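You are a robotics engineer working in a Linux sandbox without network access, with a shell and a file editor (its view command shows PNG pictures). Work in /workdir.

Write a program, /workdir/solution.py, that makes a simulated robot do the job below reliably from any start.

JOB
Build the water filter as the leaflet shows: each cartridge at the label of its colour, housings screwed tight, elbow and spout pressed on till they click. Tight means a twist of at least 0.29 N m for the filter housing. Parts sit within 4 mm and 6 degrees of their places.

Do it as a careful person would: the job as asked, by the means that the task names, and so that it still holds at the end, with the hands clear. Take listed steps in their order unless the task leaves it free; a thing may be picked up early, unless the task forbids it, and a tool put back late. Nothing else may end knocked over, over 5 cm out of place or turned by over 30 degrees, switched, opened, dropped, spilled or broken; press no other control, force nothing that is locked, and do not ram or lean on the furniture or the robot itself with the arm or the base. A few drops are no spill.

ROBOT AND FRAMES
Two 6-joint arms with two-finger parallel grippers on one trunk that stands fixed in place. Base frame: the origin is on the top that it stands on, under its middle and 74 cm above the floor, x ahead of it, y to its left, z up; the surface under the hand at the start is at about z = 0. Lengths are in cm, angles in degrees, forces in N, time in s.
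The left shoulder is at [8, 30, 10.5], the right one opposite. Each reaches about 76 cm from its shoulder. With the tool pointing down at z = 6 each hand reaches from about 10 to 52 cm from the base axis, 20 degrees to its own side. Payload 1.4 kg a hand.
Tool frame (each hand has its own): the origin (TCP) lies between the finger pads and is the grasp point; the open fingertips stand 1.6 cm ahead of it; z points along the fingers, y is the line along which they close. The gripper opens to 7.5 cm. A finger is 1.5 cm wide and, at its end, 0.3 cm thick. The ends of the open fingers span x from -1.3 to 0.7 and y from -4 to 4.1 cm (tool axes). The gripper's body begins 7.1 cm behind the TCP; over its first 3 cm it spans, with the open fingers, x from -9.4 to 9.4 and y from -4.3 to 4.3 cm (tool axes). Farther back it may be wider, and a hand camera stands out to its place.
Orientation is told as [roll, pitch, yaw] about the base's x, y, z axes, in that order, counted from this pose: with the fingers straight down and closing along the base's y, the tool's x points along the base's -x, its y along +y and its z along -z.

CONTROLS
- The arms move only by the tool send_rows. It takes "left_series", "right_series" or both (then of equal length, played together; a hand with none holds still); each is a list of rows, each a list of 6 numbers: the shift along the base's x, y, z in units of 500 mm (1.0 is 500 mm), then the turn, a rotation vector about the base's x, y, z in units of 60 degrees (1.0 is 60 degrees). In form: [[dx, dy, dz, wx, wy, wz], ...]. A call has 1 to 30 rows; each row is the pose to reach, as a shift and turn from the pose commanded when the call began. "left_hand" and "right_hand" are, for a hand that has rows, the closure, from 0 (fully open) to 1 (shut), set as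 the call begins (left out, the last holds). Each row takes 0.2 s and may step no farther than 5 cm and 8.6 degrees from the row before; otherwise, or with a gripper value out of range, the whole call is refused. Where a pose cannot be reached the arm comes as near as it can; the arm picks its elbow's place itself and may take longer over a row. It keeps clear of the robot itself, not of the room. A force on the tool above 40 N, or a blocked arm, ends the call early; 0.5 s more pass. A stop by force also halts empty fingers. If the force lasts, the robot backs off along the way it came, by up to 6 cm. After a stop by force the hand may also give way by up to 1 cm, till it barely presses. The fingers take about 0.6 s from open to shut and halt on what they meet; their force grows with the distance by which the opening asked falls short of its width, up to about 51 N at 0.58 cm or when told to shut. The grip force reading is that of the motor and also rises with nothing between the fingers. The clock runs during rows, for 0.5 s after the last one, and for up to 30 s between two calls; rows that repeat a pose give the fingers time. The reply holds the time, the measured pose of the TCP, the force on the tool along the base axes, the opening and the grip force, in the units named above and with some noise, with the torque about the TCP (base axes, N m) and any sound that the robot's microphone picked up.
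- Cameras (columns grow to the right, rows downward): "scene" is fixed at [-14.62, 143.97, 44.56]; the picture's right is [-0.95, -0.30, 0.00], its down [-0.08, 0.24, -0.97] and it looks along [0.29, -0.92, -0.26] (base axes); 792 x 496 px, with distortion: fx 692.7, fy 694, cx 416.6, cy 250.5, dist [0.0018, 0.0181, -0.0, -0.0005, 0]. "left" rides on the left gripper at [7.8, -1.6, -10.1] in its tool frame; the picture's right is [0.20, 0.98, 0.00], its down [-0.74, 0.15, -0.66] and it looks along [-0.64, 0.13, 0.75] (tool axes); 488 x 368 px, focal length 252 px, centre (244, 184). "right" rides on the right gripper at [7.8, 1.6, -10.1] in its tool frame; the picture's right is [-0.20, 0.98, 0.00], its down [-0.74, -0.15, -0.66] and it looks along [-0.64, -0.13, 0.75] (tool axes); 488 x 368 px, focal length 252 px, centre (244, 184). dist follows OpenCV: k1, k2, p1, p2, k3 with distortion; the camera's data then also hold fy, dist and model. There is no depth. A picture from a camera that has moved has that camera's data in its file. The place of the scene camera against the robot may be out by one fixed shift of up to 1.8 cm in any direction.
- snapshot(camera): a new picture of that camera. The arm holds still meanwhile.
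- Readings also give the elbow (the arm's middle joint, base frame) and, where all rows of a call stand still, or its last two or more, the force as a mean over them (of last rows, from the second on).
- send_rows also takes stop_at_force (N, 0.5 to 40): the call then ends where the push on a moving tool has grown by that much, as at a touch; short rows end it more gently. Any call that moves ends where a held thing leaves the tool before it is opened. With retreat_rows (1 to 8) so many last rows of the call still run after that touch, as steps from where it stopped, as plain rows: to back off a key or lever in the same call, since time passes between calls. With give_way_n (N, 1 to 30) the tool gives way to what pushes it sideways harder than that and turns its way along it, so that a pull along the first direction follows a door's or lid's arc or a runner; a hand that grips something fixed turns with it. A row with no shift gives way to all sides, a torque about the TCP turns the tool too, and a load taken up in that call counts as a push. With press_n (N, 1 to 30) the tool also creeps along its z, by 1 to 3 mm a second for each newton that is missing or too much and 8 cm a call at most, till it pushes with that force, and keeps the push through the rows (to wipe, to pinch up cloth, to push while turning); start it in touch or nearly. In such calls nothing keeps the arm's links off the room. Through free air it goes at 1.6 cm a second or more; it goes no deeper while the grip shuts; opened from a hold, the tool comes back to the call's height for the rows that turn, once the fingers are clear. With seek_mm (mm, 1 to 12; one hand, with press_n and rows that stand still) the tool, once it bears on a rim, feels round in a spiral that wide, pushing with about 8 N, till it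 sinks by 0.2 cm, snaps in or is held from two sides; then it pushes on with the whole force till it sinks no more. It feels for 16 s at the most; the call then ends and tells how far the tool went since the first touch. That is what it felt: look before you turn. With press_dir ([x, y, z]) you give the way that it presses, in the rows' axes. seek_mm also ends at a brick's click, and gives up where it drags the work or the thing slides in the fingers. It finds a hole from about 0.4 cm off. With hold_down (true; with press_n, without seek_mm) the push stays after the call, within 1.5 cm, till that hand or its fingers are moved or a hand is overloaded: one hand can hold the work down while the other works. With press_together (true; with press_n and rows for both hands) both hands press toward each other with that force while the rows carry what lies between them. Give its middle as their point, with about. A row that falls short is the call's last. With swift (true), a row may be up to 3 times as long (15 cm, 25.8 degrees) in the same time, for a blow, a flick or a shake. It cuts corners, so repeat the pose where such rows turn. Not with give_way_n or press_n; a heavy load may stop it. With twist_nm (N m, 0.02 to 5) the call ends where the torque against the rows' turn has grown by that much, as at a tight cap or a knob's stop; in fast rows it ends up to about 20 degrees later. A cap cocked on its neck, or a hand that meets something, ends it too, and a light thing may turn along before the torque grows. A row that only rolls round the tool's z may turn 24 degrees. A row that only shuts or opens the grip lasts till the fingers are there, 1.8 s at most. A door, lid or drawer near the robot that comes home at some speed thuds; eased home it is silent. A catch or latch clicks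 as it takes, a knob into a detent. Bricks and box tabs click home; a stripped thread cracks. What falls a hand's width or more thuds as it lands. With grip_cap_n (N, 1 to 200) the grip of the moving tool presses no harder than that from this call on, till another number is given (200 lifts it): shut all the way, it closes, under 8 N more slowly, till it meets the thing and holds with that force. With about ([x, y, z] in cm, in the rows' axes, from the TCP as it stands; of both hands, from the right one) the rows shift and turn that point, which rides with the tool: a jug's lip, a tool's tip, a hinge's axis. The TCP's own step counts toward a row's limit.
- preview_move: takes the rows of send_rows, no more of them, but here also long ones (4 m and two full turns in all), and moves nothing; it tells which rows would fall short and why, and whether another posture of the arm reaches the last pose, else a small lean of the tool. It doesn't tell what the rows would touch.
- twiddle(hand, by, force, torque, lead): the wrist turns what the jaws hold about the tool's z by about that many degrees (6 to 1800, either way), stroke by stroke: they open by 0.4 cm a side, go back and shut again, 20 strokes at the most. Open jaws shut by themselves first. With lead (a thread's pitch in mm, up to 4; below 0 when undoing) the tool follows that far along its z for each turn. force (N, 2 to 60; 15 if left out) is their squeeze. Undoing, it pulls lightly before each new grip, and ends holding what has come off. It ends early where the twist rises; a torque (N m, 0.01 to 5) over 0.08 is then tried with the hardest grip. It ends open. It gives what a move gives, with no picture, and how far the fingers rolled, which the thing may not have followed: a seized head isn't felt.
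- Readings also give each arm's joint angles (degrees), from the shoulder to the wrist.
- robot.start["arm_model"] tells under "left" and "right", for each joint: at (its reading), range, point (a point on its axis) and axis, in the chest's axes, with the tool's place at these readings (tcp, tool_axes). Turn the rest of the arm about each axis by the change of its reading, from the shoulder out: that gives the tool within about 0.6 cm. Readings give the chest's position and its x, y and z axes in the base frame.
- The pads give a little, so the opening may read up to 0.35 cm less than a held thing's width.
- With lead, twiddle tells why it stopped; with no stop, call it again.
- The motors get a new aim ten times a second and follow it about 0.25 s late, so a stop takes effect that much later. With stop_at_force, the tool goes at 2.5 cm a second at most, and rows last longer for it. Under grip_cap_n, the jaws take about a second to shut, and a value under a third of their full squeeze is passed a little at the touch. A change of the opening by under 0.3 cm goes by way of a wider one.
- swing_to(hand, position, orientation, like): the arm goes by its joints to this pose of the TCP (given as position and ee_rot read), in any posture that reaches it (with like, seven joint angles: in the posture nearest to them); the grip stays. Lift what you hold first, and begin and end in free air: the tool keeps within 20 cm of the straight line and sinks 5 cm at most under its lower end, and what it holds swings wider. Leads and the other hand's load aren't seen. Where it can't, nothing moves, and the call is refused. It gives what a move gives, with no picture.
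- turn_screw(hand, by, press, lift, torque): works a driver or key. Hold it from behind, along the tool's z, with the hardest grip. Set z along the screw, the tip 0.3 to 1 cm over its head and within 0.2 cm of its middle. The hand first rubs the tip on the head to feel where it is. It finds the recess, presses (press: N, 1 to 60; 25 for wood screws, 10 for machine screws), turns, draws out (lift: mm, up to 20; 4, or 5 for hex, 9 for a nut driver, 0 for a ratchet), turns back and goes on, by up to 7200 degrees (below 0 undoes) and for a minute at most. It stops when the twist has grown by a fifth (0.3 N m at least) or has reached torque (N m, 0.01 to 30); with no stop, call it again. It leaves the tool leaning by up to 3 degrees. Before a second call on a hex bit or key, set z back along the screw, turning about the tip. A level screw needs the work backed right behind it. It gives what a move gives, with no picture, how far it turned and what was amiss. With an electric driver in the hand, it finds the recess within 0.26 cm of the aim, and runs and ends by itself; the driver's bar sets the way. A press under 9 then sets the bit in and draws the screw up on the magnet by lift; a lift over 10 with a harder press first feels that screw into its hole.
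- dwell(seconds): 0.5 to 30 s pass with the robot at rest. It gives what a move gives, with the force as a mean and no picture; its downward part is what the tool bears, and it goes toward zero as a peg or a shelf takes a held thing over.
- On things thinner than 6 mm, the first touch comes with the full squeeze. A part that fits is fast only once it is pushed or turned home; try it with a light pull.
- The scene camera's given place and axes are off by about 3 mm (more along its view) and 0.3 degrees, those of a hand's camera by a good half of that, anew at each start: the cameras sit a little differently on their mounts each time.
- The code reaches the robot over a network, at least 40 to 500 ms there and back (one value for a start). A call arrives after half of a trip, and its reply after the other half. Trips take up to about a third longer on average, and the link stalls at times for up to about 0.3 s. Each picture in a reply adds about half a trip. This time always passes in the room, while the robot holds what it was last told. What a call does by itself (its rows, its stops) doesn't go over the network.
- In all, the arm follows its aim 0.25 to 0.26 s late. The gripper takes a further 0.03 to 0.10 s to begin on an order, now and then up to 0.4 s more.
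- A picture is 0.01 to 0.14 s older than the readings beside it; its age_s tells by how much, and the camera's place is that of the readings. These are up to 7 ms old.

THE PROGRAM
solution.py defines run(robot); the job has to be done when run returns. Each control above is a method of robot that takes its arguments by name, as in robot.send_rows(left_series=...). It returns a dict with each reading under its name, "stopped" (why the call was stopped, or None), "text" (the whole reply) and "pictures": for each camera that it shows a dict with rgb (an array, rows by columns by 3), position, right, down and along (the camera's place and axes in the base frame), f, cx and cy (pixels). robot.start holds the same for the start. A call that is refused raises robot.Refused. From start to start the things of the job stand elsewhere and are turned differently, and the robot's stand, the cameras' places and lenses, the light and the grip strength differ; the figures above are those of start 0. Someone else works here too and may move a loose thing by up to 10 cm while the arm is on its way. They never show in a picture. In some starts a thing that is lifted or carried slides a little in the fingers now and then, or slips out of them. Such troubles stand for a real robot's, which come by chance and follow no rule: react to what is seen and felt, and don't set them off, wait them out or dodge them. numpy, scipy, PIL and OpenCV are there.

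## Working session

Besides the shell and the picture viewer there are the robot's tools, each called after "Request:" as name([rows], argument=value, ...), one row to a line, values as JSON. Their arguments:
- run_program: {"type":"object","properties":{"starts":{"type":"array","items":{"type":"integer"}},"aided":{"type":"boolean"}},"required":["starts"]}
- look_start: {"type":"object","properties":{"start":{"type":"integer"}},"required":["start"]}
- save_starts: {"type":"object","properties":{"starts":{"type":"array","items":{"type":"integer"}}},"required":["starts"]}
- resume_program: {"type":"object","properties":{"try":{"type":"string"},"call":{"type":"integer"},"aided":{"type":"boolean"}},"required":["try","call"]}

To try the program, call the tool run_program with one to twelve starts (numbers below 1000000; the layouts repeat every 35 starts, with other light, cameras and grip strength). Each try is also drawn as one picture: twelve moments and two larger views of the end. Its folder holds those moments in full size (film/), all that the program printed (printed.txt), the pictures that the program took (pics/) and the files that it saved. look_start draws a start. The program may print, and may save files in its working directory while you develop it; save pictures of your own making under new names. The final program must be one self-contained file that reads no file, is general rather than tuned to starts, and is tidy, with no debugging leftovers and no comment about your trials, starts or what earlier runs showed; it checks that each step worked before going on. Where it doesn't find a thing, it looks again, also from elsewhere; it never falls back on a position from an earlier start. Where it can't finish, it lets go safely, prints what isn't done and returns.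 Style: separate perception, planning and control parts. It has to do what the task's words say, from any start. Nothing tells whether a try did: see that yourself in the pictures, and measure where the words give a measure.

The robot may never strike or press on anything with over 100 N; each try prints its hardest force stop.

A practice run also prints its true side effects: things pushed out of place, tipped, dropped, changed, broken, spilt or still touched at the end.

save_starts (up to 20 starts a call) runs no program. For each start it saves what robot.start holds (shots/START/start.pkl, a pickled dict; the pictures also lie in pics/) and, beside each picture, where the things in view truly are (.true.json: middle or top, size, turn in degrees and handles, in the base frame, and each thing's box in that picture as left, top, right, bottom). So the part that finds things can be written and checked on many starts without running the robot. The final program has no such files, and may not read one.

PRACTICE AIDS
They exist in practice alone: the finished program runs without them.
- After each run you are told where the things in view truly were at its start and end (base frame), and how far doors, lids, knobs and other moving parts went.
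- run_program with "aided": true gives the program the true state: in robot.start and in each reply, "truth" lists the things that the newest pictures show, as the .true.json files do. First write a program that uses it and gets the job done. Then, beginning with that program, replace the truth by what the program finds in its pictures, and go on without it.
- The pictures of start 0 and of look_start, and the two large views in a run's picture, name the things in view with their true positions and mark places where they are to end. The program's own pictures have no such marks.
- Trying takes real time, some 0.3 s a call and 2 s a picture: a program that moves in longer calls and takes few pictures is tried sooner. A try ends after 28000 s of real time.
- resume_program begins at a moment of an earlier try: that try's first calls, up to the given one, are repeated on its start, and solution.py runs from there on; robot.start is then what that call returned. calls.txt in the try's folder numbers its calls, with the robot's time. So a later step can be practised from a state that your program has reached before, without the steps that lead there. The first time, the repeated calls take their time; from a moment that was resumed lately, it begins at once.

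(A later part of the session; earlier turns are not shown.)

```bash
cd /workdir && ls && wc -l src/*.py && cat src/j_task.py
```

```text
a1.py
base0.py
build.py
cal5.pkl
cp.py
crop.py
cz.py
dev.py
ds.py
dump.py
dump2.py
e.py
e1.py
e2.py
e3.py
e4.py
elv.pkl
elv.py
elw.py
elx.py
ep.py
ep2.py
epi
ev.py
ev2.py
exp1.py
exp2.py
exp3.py
exp4.py
exp5.py
exp_prev.py
explib.py
fa.py
fing.py
fr.py
gather.py
geo.py
gripmask.pkl
hfit.py
hook.py
hs.py
hs2.py
inject.py
inject2.py
kin.py
lag.pkl
lg
ll
manposes.pkl
mont.py
par
pics
pk.py
pv.py
pv2.py
pv3.py
q.py
q2.py
q3.py
rep.py
replay.py
runs
seed.py
shape_man.py
shape_parts.py
shapefit.py
shots
slides.py
solution.py
spoutviews.pkl
src
src_v1
src_v2
src_v3
src_v4
src_v5
src_v6
src_v7
st.py
start0
sub.py
summ
sv.py
sv2.py
sv3.py
sy.py
sy2.py
sy3.py
sy4.py
sy5.py
sy6.py
t1.py
t10.py
t11.py
t12.py
t13.py
t14.py
t15.py
t2.py
t3.py
t4.py
t5.py
t6.py
t7.py
t8.py
t9.py
tdet.py
tfall.py
tl.py
tp
tplan.py
tq.py
tr.py
truthlib.py
ts.py
v
views_elbow.pkl
views_spout.pkl
vw.py
yw.py
   205 src/a_geometry.py
   195 src/b_arm.py
    86 src/c2_atlas.py
   310 src/c_vision.py
   184 src/d_parts.py
   178 src/e_world.py
    73 src/f_detect.py
   261 src/g2_find.py
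   198 src/g_track.py
   488 src/h_plan.py
   164 src/i_control.py
   388 src/j_task.py
  2730 total
from i_control import *
# ======================================================================================
# The job
# ======================================================================================

SQUEEZE = {SEAL: 5, WASHER: 15, CAP: 20, HOUSING: 200, ELBOW: 200, SPOUT: 200, **dict.fromkeys(CARTRIDGES, 30)}
TWIST = 0.55  # N m as read: the 0.29 that count as tight, the joints' friction and a margin
MOST_SETBACKS, MOST_CATCHES = 25, 36


class Builder:
    def __init__(self, robot):
        chest, models = np.array(robot.start["chest position"]), robot.start["arm_model"]
        self.arms = [Arm(side, chest + [*models[side]["point"][0][:2], models[side]["point"][1][2]]) for side in SIDES]
        self.world = World(self.arms)
        self.planner = Planner(self.world)
        self.driver = Driver(robot, self.arms)
        self.parked_views = []
        self.move = None

    def build(self):
        """Work through the leaflet. After a setback, put things straight and go on from how they then stand."""
        world, setbacks = self.world, 0
        self.begin()
        for _ in range(8 * len(world.steps)):
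            if not world.open_steps():
                break
            try:
                self.free_hands()
                self.advance(world.open_steps())
            except Setback as setback:
                setbacks += 1
                if self.move:
                    self.planner.shun(self.move)
                print(f"Trying again: {setback}.")
                if setbacks > MOST_SETBACKS:
                    raise

    def advance(self, steps):
        world = self.world
        if world.lost_at is not None or {MANIFOLD, *(step.kind for step in steps)} & set(world.missing()):
            self.search()
            if steps != world.open_steps():
                return
        if any(step.part for step in steps):
            self.screw(next(step for step in steps if step.part))
            return
        self.move = world.manifold and self.planner.next_move(steps)
        if not self.move:
            self.search()
            raise Setback(f"no way is found to mount the {steps[0].kind.name}")
        view = self.pick(self.move)
        if self.move.step:
            self.mount(self.move, view)
        else:
            self.put_down(self.move, self.move.target)

    # ---- Getting about ----

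    def go(self, arm, joints, opening=None):
        way = self.planner.route(arm, joints, max(arm.opening, opening or 0))
        self.driver.travel(arm, way, opening, 0.8 if self.world.load(arm) else 1.0)

    def park(self, but=None):
        for arm in self.arms:
            if arm is not but and joint_distance(arm.joints, PARKED) > 5:
                self.go(arm, PARKED)

    def draw_back(self, arm, distance):
        """Back out along the fingers, as far as the arm can."""
        way = arm.reach(arm.pose @ shift(-Z * np.linspace(0.1, distance, 10)[:, None]))
        self.driver.travel(arm, arm.within(way[:max(1, leading(arm.slack(way) > -6))], 1.2), pace=0.5)

    def grips(self, arm, kind, grasp):
        return max(grasp.width * kind.squeezed - 0.7, 0.3) < arm.opening < grasp.width + 0.6

    def free_hands(self):
        """Put back what a hand still holds, and get an empty hand clear of what it has reached for."""
        move = self.move
        if not move:
            return
        arm, thing = move.arm, move.thing
        if thing.host is arm and self.grips(arm, thing.kind, move.grasp) and not self.driver.load_slipped():
            move.returns += 1
            if move.returns < 3:
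                self.put_down(move, move.source)
                return
            if move.returns == 3:
                self.driver.press(arm, shift(-Z * thing.pose[2, 3]) @ arm.pose, 8)
        if thing.host is arm:
            self.world.lose(thing)
        self.move = None
        self.driver.stay(arm, move.grasp.opening)
        self.draw_back(arm, move.grasp.standoff)

    def finish(self):
        """Leave the hands empty and clear, and tell what isn't done."""
        for action in 4 * [self.free_hands] + [self.park]:
            try:
                action()
            except Setback as setback:
                print(f"While getting clear: {setback}.")
        undone = [f"{step.kind.name} at {step.place}" for step in self.world.steps if not step.done]
        print(f"Not done: {', '.join(undone)}." if undone else "The filter is built.")

    # ---- Looking ----

    def view(self, arm=None):
        return self.world.view(self.driver.picture(arm.side if arm else "scene"), arm)

    def nearest_arms(self, point):
        return sorted(self.arms, key=lambda arm: norm(arm.base - point))

    def tour(self, arms, count, focus=None, earlier=()):
        views, blinkers = [], [view for view in self.parked_views if view.arm in arms]
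        for arm, stops in self.planner.lookouts(blinkers, count, focus, earlier).items():
            self.park(but=arm)
            for joints in stops:
                self.go(arm, joints, 0.3)
                views.append(self.view(arm))
        return views

    def begin(self):
        """Find the board, the arms' errors and all things."""
        world = self.world
        world.board = find_board(self.view())
        for arm in self.arms:
            calibrate_mount(View(self.driver.picture(arm.side), arm))
            self.go(arm, PARKED)
            self.driver.stay(arm, 0.3)
        for arm in (None, None, *self.arms):
            world.board = world.board or find_board(self.view(arm))
        if not world.board:
            raise Setback("the drying board isn't seen")
        self.parked_views = [self.view(arm) for arm in self.arms]
        views = self.tour(self.arms, 7)
        calibrate_on_board(world, views)
        world.casts = colour_casts(world, views)
        take_stock(world, views)
        self.search(views)
        world.as_laid_out = False

    def search(self, views=()):
        """Look for what is missing: round the place where it was lost, then everywhere."""
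        world, focus, views = self.world, self.world.lost_at, list(views)
        rounds = [(self.arms, 4, None), (self.arms, 4, None)]
        if focus is not None:
            near, far = self.nearest_arms(focus)
            rounds = [([near], 3, focus), ([far], 3, focus)] + rounds
        for arms, count, centre in rounds:
            if views and not world.missing():
                break
            if world.glimpsed_at is not None:
                views += self.tour([self.nearest_arms(world.glimpsed_at)[0]], 2, world.glimpsed_at)
                take_stock(world, views)
            if not views or world.missing():
                views += self.tour(arms, count, centre, views)
                take_stock(world, views)
        world.uncharted, world.lost_at, world.glimpsed_at = [], None, None

    # ---- Taking and putting ----

    def pick(self, move):
        """Take a thing and lift it. Gives the view of it in the fingers."""
        thing, arm, grasp, driver = move.thing, move.arm, move.grasp, self.driver
        hold = inverse(thing.pose) @ move.source
        self.park(but=arm)
        self.go(arm, self.planner.lead_in(arm, move.source @ grasp.pose, grasp), grasp.opening)
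        for backs in ([grasp.standoff - 0.7], [0.7, 0.0]):
            view = self.view(arm)
            if not sight(self.world, view, thing):
                self.world.lose(thing)
                raise Setback(f"the {thing.kind.name} isn't where it was")
            if norm(place_of(thing.pose @ hold - move.source)) > 1.5:
                raise Setback(f"the {thing.kind.name} has moved")
            if grasp.flat and backs[0] < 1:
                sight_neck(self.world, view, thing)
            for back in backs:
                tolerance = 0.12 + 0.25 * back
                if driver.settle(arm, thing.pose @ hold @ grasp.pose @ shift(-Z * back), tolerance) > tolerance + 0.5:
                    raise Setback(f"the hand doesn't get to the {thing.kind.name}")
        move.source = thing.pose @ hold
        driver.grip(arm, SQUEEZE[thing.kind])
        self.check_grip(move)
        seat = inverse(arm.pose) @ move.source
        if grasp.flat:
            seat = swing(seat[:3, 0], grasp.pose[0, :3]) @ seat
        thing.host, thing.seat = arm, shift(-Y * place_of(seat @ grasp.pose)) @ seat
        lift = max(move.step.entry + 1 - self.off_seat(move)[2], 0.5) if self.over_seat(move) else LIFT
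        driver.glide(arm, shift(Z * lift) @ arm.pose, pace=0.3)
        return self.look_at_load(move)

    def off_seat(self, move):
        """Where a part is, counted from its seat."""
        return place_of(inverse(self.world.manifold.pose @ move.step.seat) @ move.thing.pose)

    def over_seat(self, move):
        return move.step is not None and norm(self.off_seat(move)[:2]) < 3

    def check_grip(self, move):
        if not self.grips(move.arm, move.thing.kind, move.grasp):
            raise Setback(f"the {move.thing.kind.name} isn't in the fingers")

    def look_at_load(self, move):
        self.check_grip(move)
        view = self.view(move.arm)
        sight_held(self.world, view, move.thing)
        return view

    def let_go(self, move):
        """Open the fingers and back out. Gives the view of the thing that was left."""
        self.driver.stay(move.arm, move.grasp.opening)
        pose = move.thing.pose
        move.thing.rest_on(self.world.landmark(move.thing.kind, pose), pose)
        self.draw_back(move.arm, move.grasp.standoff)
        self.move = None
        return self.view(move.arm)

    def put_down(self, move, pose):
        thing, arm = move.thing, move.arm
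        self.go(arm, arm.within(arm.reach(shift(Z * LIFT) @ pose @ inverse(thing.seat))))
        self.look_at_load(move)
        self.driver.press(arm, shift(-Z * 0.1) @ pose @ inverse(thing.seat))
        if not sight(self.world, self.let_go(move), thing):
            self.world.lose(thing)

    def mount(self, move, view):
        """Bring the part in the fingers into its seat, let go, and see that it sits there."""
        thing, arm, step, world, driver = move.thing, move.arm, move.step, self.world, self.driver
        seat = inverse(world.manifold.pose) @ move.target
        seat[:3, 3] = place_of(step.seat)

        def tool_at(height, aside=(0, 0)):
            return world.manifold.pose @ shift([*aside, height]) @ seat @ inverse(thing.seat)

        def look():
            return sight_assembly(world, self.look_at_load(move))

        def hover():
            tools = [tool_at(step.entry + above) for above in HOVERS]
            return next((tool for tool in tools if arm.slack(arm.reach(tool)) > -1), tools[-1])

        def approach():
            for share in (0.32, 0.6):
                self.go(arm, self.planner.vantage(view, hover(), share))
                if look():
                    break
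            else:
                world.lost_at = world.manifold.middle
                raise Setback("the manifold isn't where it was")
            if norm(place_of(hover() - arm.pose)) > 2:
                self.go(arm, driver.line(arm, hover())[-1])
                look()

        def line_up():
            if not (thing.kind in RINGS and self.over_seat(move)):
                approach()
            for above in (0.9, 0.35):
                driver.settle(arm, tool_at(step.entry + above), 0.15, place_of(thing.seat))
                look()

        driver.sounds.clear()
        catches = []
        for tried in range(MOST_CATCHES):
            if tried % 9 == 0:
                line_up()
            sight_line = place_of(arm.pose @ arm.mount - thing.pose) @ world.manifold.pose[:3, :3]
            aside = next_aim(thing.kind, sight_line, catches)
            caught_at = self.slide_on(move, tool_at, aside)
            if caught_at is None:
                break
            catches.append((aside, caught_at - Z * step.entry))
        else:
            raise Setback(f"the {thing.kind.name} doesn't go on")
        inspect(world, self.let_go(move), thing, step)
        if not step.part:
            raise Setback(f"the {thing.kind.name} doesn't sit right")

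    def slide_on(self, move, tool_at, aside):
        """Lower the part till it is home. If it catches, lift it clear again and tell where it caught."""
        thing, arm, step, driver = move.thing, move.arm, move.step, self.driver
        ring = thing.kind in RINGS

        def press_to(level, limit=15):
            driver.press(arm, tool_at(level, aside), limit)
            self.check_grip(move)

        def height():
            return self.off_seat(move)[2]

        def stays_level():
            seen = sight_held(self.world, self.view(arm), thing)
            return seen and angle_between(axis_of(thing.pose), axis_of(self.world.manifold.pose)) < 10

        def sinks_to(level):
            """Friction may keep the arm short, so a part that isn't clearly caught gets a second push."""
            for aim, highest in ((level, np.inf), (level - 0.45, level + 0.72 + ring)):
                if level + 0.33 < height() < highest:
                    press_to(aim)
                    if ring and not stays_level():
                        return False
            return height() < level + 0.42

        def clicks():
            for depth in (0.8, 1.6, 2.6, 3.6, 4.6):
                if not driver.heard("snap", "click"):
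                    press_to(-depth, 25)
            step.clicked = driver.heard("snap", "click")
            driver.relax(arm)
            return step.clicked

        if any(aside):
            driver.settle(arm, tool_at(step.entry + 0.3, aside), 0.13, place_of(thing.seat), 2)
        press_to(step.entry - 0.3)
        caught_at = self.off_seat(move)
        if sinks_to(step.entry - 0.9) and sinks_to(1.2):
            driver.press(arm, tool_at(move.grasp.drop or -0.25, aside))
            if sinks_to(move.grasp.drop) if thing.kind.round else height() < 0.75 and clicks():
                return None
        caught_at[2] = height()
        driver.glide(arm, shift(Z * max(0.6, step.entry + 0.6 + 0.5 * ring - caught_at[2])) @ arm.pose, pace=0.3)
        self.look_at_load(move)
        return caught_at

    # ---- Screwing ----

    def screw(self, step):
        """Turn a housing that stands on its thread, stroke by stroke, till it is tight."""
        housing, driver = step.part, self.driver
        arm, grasp, first, last, door = self.planner.strokes(housing)
        wide, turned, alarm = grasp.width + 1.3, 0.0, 0.27

        def tool_at(angle):
            return housing.pose @ turn(Z, angle) @ grasp.pose

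        def angle_now():
            middle = (first + last) / 2
            return middle + heading((grasp.pose @ inverse(tool_at(middle)) @ arm.pose @ inverse(grasp.pose))[:, 0])

        def arc(angles):
            return arm.reach(housing.pose @ turn(Z, angles) @ inverse(housing.pose) @ arm.pose)

        def tightens():
            """Twist harder by steps. The last ones also press down, so that the manifold doesn't turn along."""
            for sinking in (0, 0, 0.3, 0.3, 0.3, 0.3, 0.3):
                driver.wind(arm, arm.reach(shift(-Z * sinking) @ arm.tool(arc([-1, -2, -2, -2]))))
                twist = driver.torque(arm) @ axis_of(housing.pose)
                if twist > TWIST:
                    break
            driver.relax(arm)
            return twist > TWIST

        self.park(but=arm)
        self.go(arm, arm.reach(tool_at(door) @ shift(-4 * Z)), wide)
        inspect(self.world, self.view(arm), housing, step)
        if not step.part:
            raise Setback("the housing doesn't stand on its thread")
        self.move = Move(housing, arm, grasp, housing.pose, housing.pose, 0.0)
        driver.glide(arm, tool_at(door))
        while not step.tight:
            if turned > 8 * 360:
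                raise Setback("the housing doesn't get tight")
            driver.travel(arm, arm.reach(tool_at(np.linspace(angle_now(), first, 20))))
            driver.settle(arm, tool_at(first), 0.25)
            driver.grip(arm, SQUEEZE[HOUSING])
            self.check_grip(self.move)
            share = np.linspace(0, 1, int((first - last) / (7 if turned < 600 else 4.5)) + 2)[1:]
            sinking = shift(-Z * (np.minimum(3 * share, 0.4) + share * THREAD_PITCH * (first - last) / 360)[:, None])
            if driver.wind(arm, arm.reach(sinking @ arm.tool(arc(share * (last - first)))), twist_nm=alarm):
                step.tight = tightens()
                alarm = min(alarm + 0.05, 0.4)
            turned += first - angle_now()
            housing.seat[2, 3] = max(TIGHT_FOOT, housing.seat[2, 3] - THREAD_PITCH * (first - angle_now()) / 360)
            driver.relax(arm, wide)
        driver.travel(arm, arm.reach(tool_at(np.linspace(angle_now(), door, 20))))
        self.draw_back(arm, 4)
        self.move = None
        if not sight_assembly(self.world, self.view(arm)):
            self.world.lost_at = self.world.manifold.middle


def run(robot):
    builder = Builder(robot)
    try:
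        builder.build()
    except Exception as trouble:
        print(f"Giving up: {trouble}.")
    builder.finish()
```

```bash
cd /workdir && cat src/g_track.py src/g2_find.py
```

```text
from f_detect import *
# ======================================================================================
# Perception 5: following known things from picture to picture
# ======================================================================================


def convincing(fit, kind):
    enough = 10 if kind is not MANIFOLD else 25 if fit.support > 0.8 else 60
    return fit.support > 0.5 * kind.clarity and fit.count > enough


def refit(world, views, thing, pose, stiffness, candidates=()):
    """Fit a thing near a pose; if that fits badly, also from the best-looking of some other poses."""
    def better(new, old):
        return new if new.count > 1.1 * old.count and new.support > old.support + 0.06 else old

    kind, held = thing.kind, isinstance(thing.host, Arm)
    contours = kind.held_contours(thing.host.opening) if held else kind.contours
    masks = [world.hidden(view, thing) for view in views]
    fit = fit_body(views, contours, pose, stiffness, masks)
    fit = better(fit_body(views, contours, pose, stiffness, masks, reaches=(14, 10, 7, 4, 3, 2)), fit)
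    if fit.traces and fit.support < 0.7 * kind.clarity and len(candidates):
        merit = sum(rank_poses(view, contours, pose, candidates, mask) for view, mask in zip(views, masks))
        for candidate in candidates[np.argsort(-merit)[:3]]:
            other = fit_body(views, contours, candidate, stiffness, masks)
            if other.support > max(fit.support + 0.12, 0.65 * kind.clarity * (held and not kind.round)):
                fit = better(other, fit)
    return fit


def around(pose, distance, count=15):
    steps = np.linspace(-distance, distance, count)
    return shift(grid(steps, steps, [0])) @ pose


def sight(world, view, thing):
    """Look for a resting thing near its known place. If it is seen, its pose becomes the one that this view tells."""
    mark = thing.host
    view.refresh()
    doubt = mark.covariance + inverse(leash(thing.kind, mark.pose, [0.25, 0.25, 0.12, 0.3, 0.3, 0.5]))
    fit = refit(world, [view], thing, mark.pose, inverse(doubt), around(mark.pose, 1.5))
    if not convincing(fit, thing.kind):
        return None
    step = step_of(inverse(mark.pose) @ fit.pose)
    if step @ inverse(doubt) @ step > 5:
        mark = world.landmark(thing.kind, fit.pose)
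    in_camera = inverse(view.pose) @ fit.pose
    world.atlas.note(mark, view, fit)
    world.atlas.adjust()
    view.refresh()
    thing.rest_on(mark, view.pose @ in_camera)
    return fit


def sight_neck(world, view, spout):
    """Reflections in a spout's neck look like its outline. A close view tells the turn that covers all of them."""
    detail = norm(np.hypot(*np.gradient(cv2.GaussianBlur(view.rgb, (0, 0), 1.1), axis=(0, 1))))
    detail = (detail / (detail + 5) - 0.35) * ((view.blocked | world.hidden(view, spout)) == 0)
    ball = lathe([(0.2, -0.32), (0.37, 0), (0.2, 0.32)], count=12)
    pieces = np.array([np.vstack([a + ball, b + ball]) for a, b in itertools.pairwise(NECK[1:])])
    angles = np.linspace(-12, 12, 49)
    poses = spout.pose @ turn(Z, angles)
    covered = np.array([np.sum(detail * view.cover(carry(pose, pieces), 1)) for pose in poses])
    if covered.max() > covered[np.abs(angles) < 1.6].max() + 25:
        spout.rest_on(spout.host, poses[covered.argmax()])


def sight_assembly(world, view):
    """Look for the manifold or, where it doesn't show, for the parts that stand on it. Tells whether it was seen."""
    manifold = world.manifold
    if sight(world, view, manifold):
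        return True
    fit = fit_body([view], MANIFOLD.contours, manifold.pose, 10 * np.eye(6), [world.hidden(view, manifold)])
    if fit.extent > 30 and fit.support < 0.4:
        return False
    weight, pull = np.eye(3) / 0.2 ** 2, np.zeros(3)
    for thing in world.things:
        if thing.host is manifold and thing.middle[2] > manifold.middle[2] + 2:
            fit = refit(world, [view], thing, thing.pose, leash(thing.kind, thing.pose, [0.3, 0.3, 0.2, 1, 1, 1]))
            if convincing(fit, thing.kind):
                axes = fit.pose[:3, :3]
                own = inverse(axes @ inverse(fit.information[:3, :3] + np.eye(3)) @ axes.T + np.eye(3) * 0.06 ** 2)
                weight, pull = weight + own, pull + own @ place_of(fit.pose - thing.pose)
    manifold.rest_on(manifold.host, shift(np.linalg.solve(weight, pull)) @ manifold.pose)
    return pull.any()


def sight_held(world, view, thing):
    """Find how a thing sits in the fingers. Tells whether it sits as is now known, as far as the view can tell."""
    ring, across = thing.kind in RINGS, unit(np.cross(Y, axis_of(thing.seat)))
    grip = frame(across, np.cross(axis_of(thing.seat), across), axis_of(thing.seat), [0, 0, 0])
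    stiffness = leash(thing.kind, inverse(grip) @ thing.seat, thing.kind.play)
    view.refresh()
    view = copy.copy(view)
    view.blocked = view.cover(view.arm.gripper(before_load=True), 2)
    whole, shown = (trace(view, thing.kind.contours, thing.pose, mask) for mask in (None, world.hidden(view, thing)))
    if shown.weights.sum() < min(0.92 * whole.weights.sum(), 20 if ring else 60):
        return True
    leans = [(-15, 0, 15), range(-40, 41, 5)] if ring else [[0], range(-24, 25, 4)]
    slides = nudge(grid(np.linspace(-1, 1, 9), [0], np.linspace(-0.5, 1.5, 9), *leans, [0]))
    fit = refit(world, [view], thing, thing.pose, stiffness, view.arm.pose @ slides @ thing.seat)
    if convincing(fit, thing.kind):
        thing.rest_on(view.arm, fit.pose)
    return convincing(fit, thing.kind)


def sits_in(world, pose, step):
    """Whether a part at this pose is in the step's seat."""
    off = inverse(world.manifold.pose @ step.seat) @ pose
    straight = angle_between(axis_of(off), Z) < 6 if step.kind.round else norm(turn_of(off)) < 7.5
    low = -1.2 < off[2, 3] < (0.27 if step.kind is SEAL else 0.4)
    return norm(off[:2, 3]) < 0.5 and low and straight and (step.clicked or step.kind.round)


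def ways_to_catch(step):
    """The poses, counted from its seat, in which a part may hang on what it should slide over: level, or cocked."""
    round_about, poses = turn(Z, np.arange(0, 360, 45)), [[shift(Z * step.entry)]]
    for aside, below, tilt in [(0, 0.27, 18)] + [(0.25, 0.19, 26), (0.55, 0.04, 38)] * (step.kind is SEAL):
        cocked = shift(Z * step.entry + (X * aside - Z * below) * step.kind.radius) @ turn(Y, tilt)
        poses.append(round_about @ cocked @ inverse(round_about))
    return np.vstack(poses)


def blackness(world, views, seal):
    """The share of a seal on the manifold that shows black against the white face."""
    marks = []
    for view in views:
        hidden = world.hidden(view, seal)
        ring = view.project(carry(seal.pose, circle(2.65, 0.25)))
        face = view.project(carry(world.manifold.pose, circle(3.3, 0, place_of(seal.seat))))
        ring, face = (pick(view.rgb, pixels[view.shows(pixels, hidden)]).mean(1) for pixels in (ring, face))
        marks += list(ring < 0.4 * np.percentile(face, 70)) if len(face) else []
    return sum(marks) / max(len(marks), 1)


def fit_at_seat(world, views, thing, step):
    """Fit a part to its place on the manifold and, if that fits badly, to the ways in which it may hang there."""
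    def vetted(fit):
        """A bare boss has an outline like a seal's, but isn't black."""
        thing.rest_on(world.manifold, fit.pose)
        share = ramp(blackness(world, views, thing), 0.3, 0.65) if thing.kind is SEAL else 1
        return replace(fit, support=share * fit.support, count=share * fit.count)

    expected, stiffness = thing.seat, leash(thing.kind, thing.pose, [0.15, 0.15, 0.2, 2, 2, 2.5])
    fits = [vetted(refit(world, views, thing, thing.pose, stiffness))]
    for thing.seat in expected @ ways_to_catch(step) if fits[0].support < 0.75 * thing.kind.clarity else []:
        masks = [world.hidden(view, thing) for view in views]
        fit = vetted(fit_body(views, thing.kind.contours, thing.pose, stiffness / 4, masks))
        if fit.support > max(fits[0].support + 0.1, 0.7 * thing.kind.clarity) and fit.count > fits[0].count:
            fits.append(fit)
    thing.seat = expected
    return max(fits, key=lambda fit: fit.support)


def enter(world, thing, step, pose):
    """Keep a part that is seen at its seat as the step's part or, if it hangs, as a loose one."""
    if sits_in(world, pose, step):
        step.part = thing
    else:
        thing.rest_on(adrift(thing.kind, pose), pose)


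def inspect(world, view, thing, step):
    """See whether a part sits in its seat. It then rests on the manifold; if not, it is loose, or lost."""
    step.part = None
    if thing.host is not world.manifold:
        thing.host, thing.seat = world.manifold, step.seat.copy()
    sight_assembly(world, view)
    fit = fit_at_seat(world, [view], thing, step)
    if convincing(fit, thing.kind):
        enter(world, thing, step, fit.pose)
    else:
        world.lose(thing)


def chart(world, views, things):
    """Add what the views show of these resting things to the atlas."""
    marks = [thing.host for thing in things]
    earlier = [sighting for sighting in world.atlas.sightings
               if sighting.landmark not in marks or all(sighting.joints is not view.joints for view in views)]
    for reaches in ((6, 4, 3), (3, 2)):
        world.atlas.sightings = list(earlier)
        for view, thing in itertools.product(views, things):
            mark = thing.host
            if norm(thing.middle - view.eye) > 55 or view.depth(thing.middle) < 5:
                continue
            if thing.kind is not MANIFOLD and not view.shows(view.project(thing.middle)):
                continue
            doubt = mark.covariance + inverse(leash(thing.kind, mark.pose, [0.3, 0.3, 0.2, 0.5, 0.5, 0.5]))
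            fit = fit_body([view], thing.kind.contours, mark.pose, inverse(doubt), [world.hidden(view, thing)],
                           reaches=reaches)
            if convincing(fit, thing.kind):
                world.atlas.note(mark, view, fit)
        world.atlas.adjust((8, 4, 2, 2))
        for view in views:
            view.refresh()
    for thing in things:
        thing.seat = np.eye(4)
from g_track import *
# ======================================================================================
# Perception 6: finding things anywhere on the table
# ======================================================================================


def colour_maps(world, view):
    """How much each pixel looks like each colour, judged against the board under the same light."""
    logs = np.log(view.rgb + 10)
    ground = view.project(carry(world.board.pose, grid(range(-30, 31, 2), range(-56, 57, 2), [0])))
    light = logs.mean(2)
    light -= np.median(np.append(pick(light, ground[view.shows(ground)]), np.median(light)))
    red, _, blue = np.moveaxis(logs - logs[..., 1:2] - world.casts[view.arm], 2, 0)
    grey = ramp(np.maximum(np.abs(red), np.abs(blue + 0.01)), 0.16, 0.08)
    return {"white": ramp(light, 0.12, 0.3) * grey, "black": ramp(light, -0.35, -0.7) * grey,
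            "cream": ramp(light, 0.0, 0.25) * ramp(blue, -0.27, -0.2),
            "orange": ramp(blue, -0.5, -0.7), "green": ramp(red, -0.15, -0.35) * ramp(blue, -0.1, -0.25),
            "red": ramp(red + blue, 0.15, 0.4), "blue": np.sqrt(ramp(blue - red, 0.04, 0.4)),
            "shiny": ramp(cv2.morphologyEx(light, cv2.MORPH_GRADIENT, np.ones((3, 3))), 0.06, 0.2) * grey}


MARKINGS = {  # points of each thing that show a colour
    MANIFOLD: {"white": grid(np.linspace(-15, 15, 8), (-2, 4), [0]), "orange": grid((6, 8.4, 10.8), [-4], [0]),
               "black": grid((-2.5, 0, 2.5), [-4], [0])},
    HOUSING: {"blue": lathe([(2.6, 0.7), (2.6, 9.8)], count=10)},
    **{kind: {kind.name.split()[0]: lathe([(1.2, 1.8), (1.2, 4), (1.2, 6.2)], count=6)} for kind in CARTRIDGES},
    CAP: {"green": circle(1.8, 1.0, count=10)}, WASHER: {"red": circle(1.0, 0.25, count=8)},
    SEAL: {"black": circle(2.65, 0.25, count=16)}, SPOUT: {"shiny": lathe([(1.6, 0.4), (0.9, 3.1)], count=8)},
    ELBOW: {"white": grid((0, -1.2), [0], [2.35])}}


def stances(kind):
    """The ways in which a thing may rest on even ground with its middle over the origin: standing, and lying."""
    if kind is MANIFOLD:
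        return [shift(Z * MANIFOLD_DEPTH) @ turn(Z, np.arange(0, 360, 5))]
    if kind in RINGS:
        return [shift([0 * Z, (REST_TOP - BOARD_TOP) * Z])]
    laid = turn(Z, np.arange(0, 180, 15)) @ kind.on_its_side
    return [turn(Z, np.arange(0, 360, 10) if kind is ELBOW else [0])] + [laid] * kind.may_lie


def falls(kind):
    """The ways in which a part may come to rest after a fall, with its markings over the origin."""
    tilts = [20, 40] + [65, 90] * (kind not in RINGS) + [115] * (kind is HOUSING)
    poses = turn(Z, np.arange(0, 360, 30))[:, None] @ turn(Y, tilts)
    poses = np.vstack([*poses, turn(Y, [0, 180] if kind in (CAP, HOUSING) else [0])])
    if not kind.round:
        poses = np.vstack(turn(Z, np.arange(0, 360, 15))[:, None] @ turn(X if kind is ELBOW else Y, [0, -95, 95]))
    shape = [solid.cloud() for solid in kind.solids] + [circle(kind.radius, 0)]
    offsets = carry(poses, np.vstack(list(MARKINGS[kind].values()))).mean(1)
    offsets[:, 2] = carry(poses, np.vstack(shape))[..., 2].min(1)
    return shift(-offsets) @ poses


class Space:
    """The space over the table as small cubes, and the colours that some views show in them."""
    SIZE = 0.5

    def __init__(self, world, views):
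        self.world, self.views = world, views
        self.maps = [{name: np.uint8(255 * image) for name, image in colour_maps(world, view).items()}
                     for view in views]
        x, y, _ = place_of(world.board.pose)
        self.ground = np.stack(np.meshgrid(np.arange(-4, x + 38, self.SIZE), np.arange(y - 60, y + 62, self.SIZE), 0.0,
                                           indexing="ij"), -1)[:, :, 0]
        self.ground[..., 2] = np.minimum(world.floor(self.ground), BOARD_TOP)
        self.free = np.min([solid.distance(self.ground + 2 * Z) for solid in world.fixtures()], 0) > 0.5
        self.levels = np.arange(0.25, 13, self.SIZE)
        self.shape = (len(self.levels), *self.free.shape)
        self.sight = [self.sighted(view) for view in views]

    def sighted(self, view):
        """The running numbers of the cubes that a view shows from near enough, and those of their pixels."""
        numbers = np.zeros(self.shape, np.int32)
        for layer, level in zip(numbers, self.levels):
            cubes = self.ground + Z * level
            pixels = view.project(cubes)
            seen = view.shows(pixels) & (norm(cubes - view.eye) < 65)
            layer[:] = np.where(seen, np.round(pixels) @ [1, view.size[0]], -1)
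        seen = np.flatnonzero(numbers >= 0).astype(np.int32)
        return seen, numbers.ravel()[seen]

    def votes(self, colour, masks):
        """For each cube, the share of the views in which it has this colour."""
        total, count = np.zeros((2, np.prod(self.shape)), np.float32)
        for maps, mask, (cubes, pixels) in zip(self.maps, masks, self.sight):
            image = np.float32(maps[colour]) / 255
            patches = cv2.dilate(image, np.ones((3, 3))) - 0.8 * cv2.blur(image, (91, 91))
            total[cubes] += (np.maximum(patches, 0) * (1 - mask)).ravel()[pixels]
            count[cubes] += (1 - mask).ravel()[pixels]
        return (total / (count + 0.7)).reshape(self.shape)

    def colouring(self, thing):
        """The share of a thing's markings that show their colours."""
        shares = [0.0]
        for view, maps in zip(self.views, self.maps):
            for colour, points in MARKINGS[thing.kind].items() if showing([view], thing) else []:
                pixels = view.project(carry(thing.pose, points))
                shares += list(pick(maps[colour], pixels[view.shows(pixels, self.world.hidden(view, thing))]) / 255)
        return np.mean(shares)

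    def candidates(self, kind, count, fallen):
        """The poses at which a thing's markings find most of their colours, with that share."""
        world, ground = self.world, self.ground.copy()
        known = [world.easel] + [thing for thing in world.things if kind is not MANIFOLD]
        clouds = {thing: [solid.cloud() for solid in thing.solids()] for thing in known}
        if fallen:
            ground[world.over_manifold(ground), 2] = world.manifold.pose[2, 3]
            if kind not in (CARTRIDGES[0], ELBOW):
                clouds[world.manifold] = [carry(world.manifold.pose, label) for label in LABELS]
        masks = [view.cover(itertools.chain(*clouds.values()), 2) for view in self.views]
        votes = {colour: self.votes(colour, masks) / len(MARKINGS[kind]) for colour in MARKINGS[kind]}
        taken = [norm((ground - thing.middle)[..., :2]) < thing.kind.radius for thing in world.loose()]
        free, found = self.free & ~np.any(taken, 0), []
        for poses in shift([0 * Z, BOSS_TOP * Z])[:, None] @ falls(kind) if fallen else stances(kind):
            merit = np.zeros((len(poses), *self.shape[1:]), np.float32)
            for colour, points in MARKINGS[kind].items():
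                for own, offsets in zip(merit, np.round(carry(poses, points) / self.SIZE - 0.5 * Z).astype(int)):
                    for x, y, z in offsets:
                        own += np.roll(votes[colour][np.clip(z, 0, self.shape[0] - 1)], (-x, -y), (0, 1)) / len(points)
            best, merit = merit.argmax(0), merit.max(0) * free
            for _ in range(count):
                at = np.unravel_index(merit.argmax(), merit.shape)
                found.append((merit[at], shift(ground[at]) @ poses[best[at]]))
                merit[norm((ground - ground[at])[..., :2]) < min(kind.radius + 1.5, 5)] = 0
        return found


def showing(views, thing):
    """The views that show a thing from near enough."""
    corners = np.vstack([solid.cloud() for solid in thing.solids()])
    return [view for view in views
            if norm(thing.middle - view.eye) < 60 and view.shows(view.project(corners)).mean() > 0.2]


def standings(world, kind, pose):
    """What a thing seen at about this pose may truly be: turned round, or leaning on the board's edge."""
    middle = carry(pose, [Z * kind.height / 2])[0]
    yaws = {ELBOW: range(0, 360, 30), SPOUT: range(0, 360, 15), HOUSING: (0, 180) if lying(pose) else [0]}
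    rests = [pose] if kind is MANIFOLD or lying(pose) else world.rests(kind, pose, 1.5)
    for rest, yaw in itertools.product(rests, yaws.get(kind, [0])):
        start = rest if kind is SPOUT else shift((middle - carry(rest, [Z * kind.height / 2])[0]) * [1, 1, 0]) @ rest
        yield about(middle, turn(Z, yaw)) @ start if lying(pose) else start @ turn(Z, yaw)


def examine(world, views, kind, pose, fallen):
    """The best fit of a thing whose markings show at about this pose."""
    thing = Thing(kind, world.landmark(kind, pose))
    views = showing(views, thing)
    masks = [world.hidden(view, thing) for view in views]
    guesses = standings(world, kind, pose)
    if fallen:
        guesses = falls(kind)
        guesses = shift(place_of(pose - guesses[norm(turn_of(guesses @ inverse(pose))).argmin()])) @ guesses
    starts, fits = [], []
    for guess in guesses:
        trials = around(guess, 1.5, 11)
        merit = sum((rank_poses(view, kind.contours, guess, trials, mask) for view, mask in zip(views, masks)),
                    np.zeros(len(trials)))
        starts.append((merit.max(), trials[merit.argmax()]))
    for _, start in sorted(starts, key=lambda pair: -pair[0])[:12]:
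        for reaches in ((6, 4), (3, 2)):
            mark = adrift(kind, start) if fallen else world.landmark(kind, start)
            fit = fit_body(views, kind.contours, mark.expected, mark.stiffness, masks, start, reaches)
            start = fit.pose
        fits.append(fit)
    return max(fits, key=lambda fit: fit.count * fit.support)


def find_easel(world, views):
    """The leaflet's stand, which is behind the board."""
    easel = Thing(EASEL, world.board, shift([19, 0, 0]))
    trials = shift(grid(np.arange(-3, 3.1, 0.4), np.arange(-12, 12.1, 0.4), [0])) @ easel.pose
    merit = sum(rank_poses(view, EASEL.contours, easel.pose, trials, whole=True) for view in views)
    easel.rest_on(world.board, trials[merit.argmax()])
    fit = fit_body(views, EASEL.contours, easel.pose, tether(easel.pose, [1, 1, 0.1, 0.3, 0.3, 2]))
    easel.rest_on(world.board, fit.pose)
    return easel


def is_gone(world, views, thing):
    views, stiffness = showing(views, thing), leash(thing.kind, thing.pose, [0.3, 0.3, 0.15, 1, 1, 2])
    masks = [world.hidden(view, thing) for view in views]
    fit = fit_body(views, thing.kind.contours, thing.pose, stiffness, masks, reaches=(5, 3, 2))
    return fit.support < 0.25 * thing.kind.clarity and fit.extent > 40


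def follow_manifold(world, views):
    """Find the manifold again if it has been pushed or turned a little."""
    manifold = world.manifold
    trials = np.vstack([around(manifold.pose @ turn(Z, yaw), 3.5) for yaw in range(-20, 21, 2)])
    stiffness = tether(manifold.pose, [0.5, 0.5, 0.15, 1, 1, 2])
    fit = refit(world, showing(views, manifold), manifold, manifold.pose, stiffness, trials)
    ends = np.array([X * INLET, X * OUTLET])
    if convincing(fit, MANIFOLD) and norm(carry(fit.pose, ends) - carry(manifold.pose, ends)).max() > 0.5:
        manifold.rest_on(world.landmark(MANIFOLD, fit.pose), fit.pose)


def take_stock(world, views):
    """Check what is known against some views, and find in them what is missing."""
    world.easel = world.easel or find_easel(world, views)
    world.glimpsed_at = None
    space = Space(world, views)
    if world.manifold:
        follow_manifold(world, views)
    if not world.manifold or is_gone(world, views, world.manifold):
        mounted = [thing for thing in world.things if thing.host is world.manifold]
        world.things = [thing for thing in world.things if thing not in mounted and thing is not world.manifold]
        found = discover(world, space, MANIFOLD)
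        if not found:
            world.things += mounted
            return
        world.manifold = found[0]
        for thing in mounted:
            thing.host = world.manifold
        world.things += mounted
    world.things = [thing for thing in world.things if thing is world.manifold or not is_gone(world, views, thing)]
    for step in world.steps:
        if step.part and step.part not in world.things:
            step.part, step.tight, step.clicked = None, False, False
    for step in world.open_steps():
        if step.kind in world.missing() and not step.part and world.lost_at is not None:
            thing = Thing(step.kind, world.manifold, step.seat.copy())
            fit = fit_at_seat(world, showing(views, thing), thing, step)
            colouring = space.colouring(Thing(step.kind, adrift(step.kind, fit.pose)))
            if fit.support > 0.55 * step.kind.clarity and fit.count > 15 and colouring > 0.3:
                enter(world, thing, step, fit.pose)
                world.things.append(thing)
    for least in (0.3, 0.13):
        for kind in MARKINGS:
            discover(world, space, kind, least)
        chart(world, views, [world.manifold] + world.loose())
        if not world.missing():
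            break
        space = Space(world, views)


def discover(world, space, kind, least=0.13):
    """Add the missing things of a kind whose colours and outline, taken together, show at least so well."""
    wanted, rated = world.missing().count(kind), []
    if not wanted:
        return []
    cases = [False] if world.as_laid_out or kind is MANIFOLD else [False, True]
    candidates = [(*pair, fallen) for fallen in cases for pair in space.candidates(kind, wanted + 3, fallen)]
    for colouring, pose, fallen in sorted(candidates, key=lambda candidate: -candidate[0]):
        if sum(rating > 0.8 * colouring for rating, _ in rated) >= wanted or colouring < least:
            break
        fit = examine(world, space.views, kind, pose, fallen)
        thing = Thing(kind, world.landmark(kind, fit.pose))
        rating = colouring * (1.25 * fit.support / kind.clarity - 0.25)
        twins = [pair for pair in rated if norm(pair[1].middle - thing.middle) < 1.7 * kind.radius]
        if kind in RINGS and abs(fit.pose[2, 2]) < 0.7:
            continue
        if fit.witnesses < 2 or fit.support < (0.6 if fallen else 0.48) * kind.clarity:
            if fit.witnesses and rating > least and world.glimpsed_at is None:
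                world.glimpsed_at = thing.middle
        elif rating > max([least] + [other for other, _ in twins]):
            rated = [pair for pair in rated if pair not in twins] + [(rating, thing)]
    found = [thing for _, thing in sorted(rated, key=lambda pair: -pair[0])[:wanted]]
    world.things += found
    return found
```

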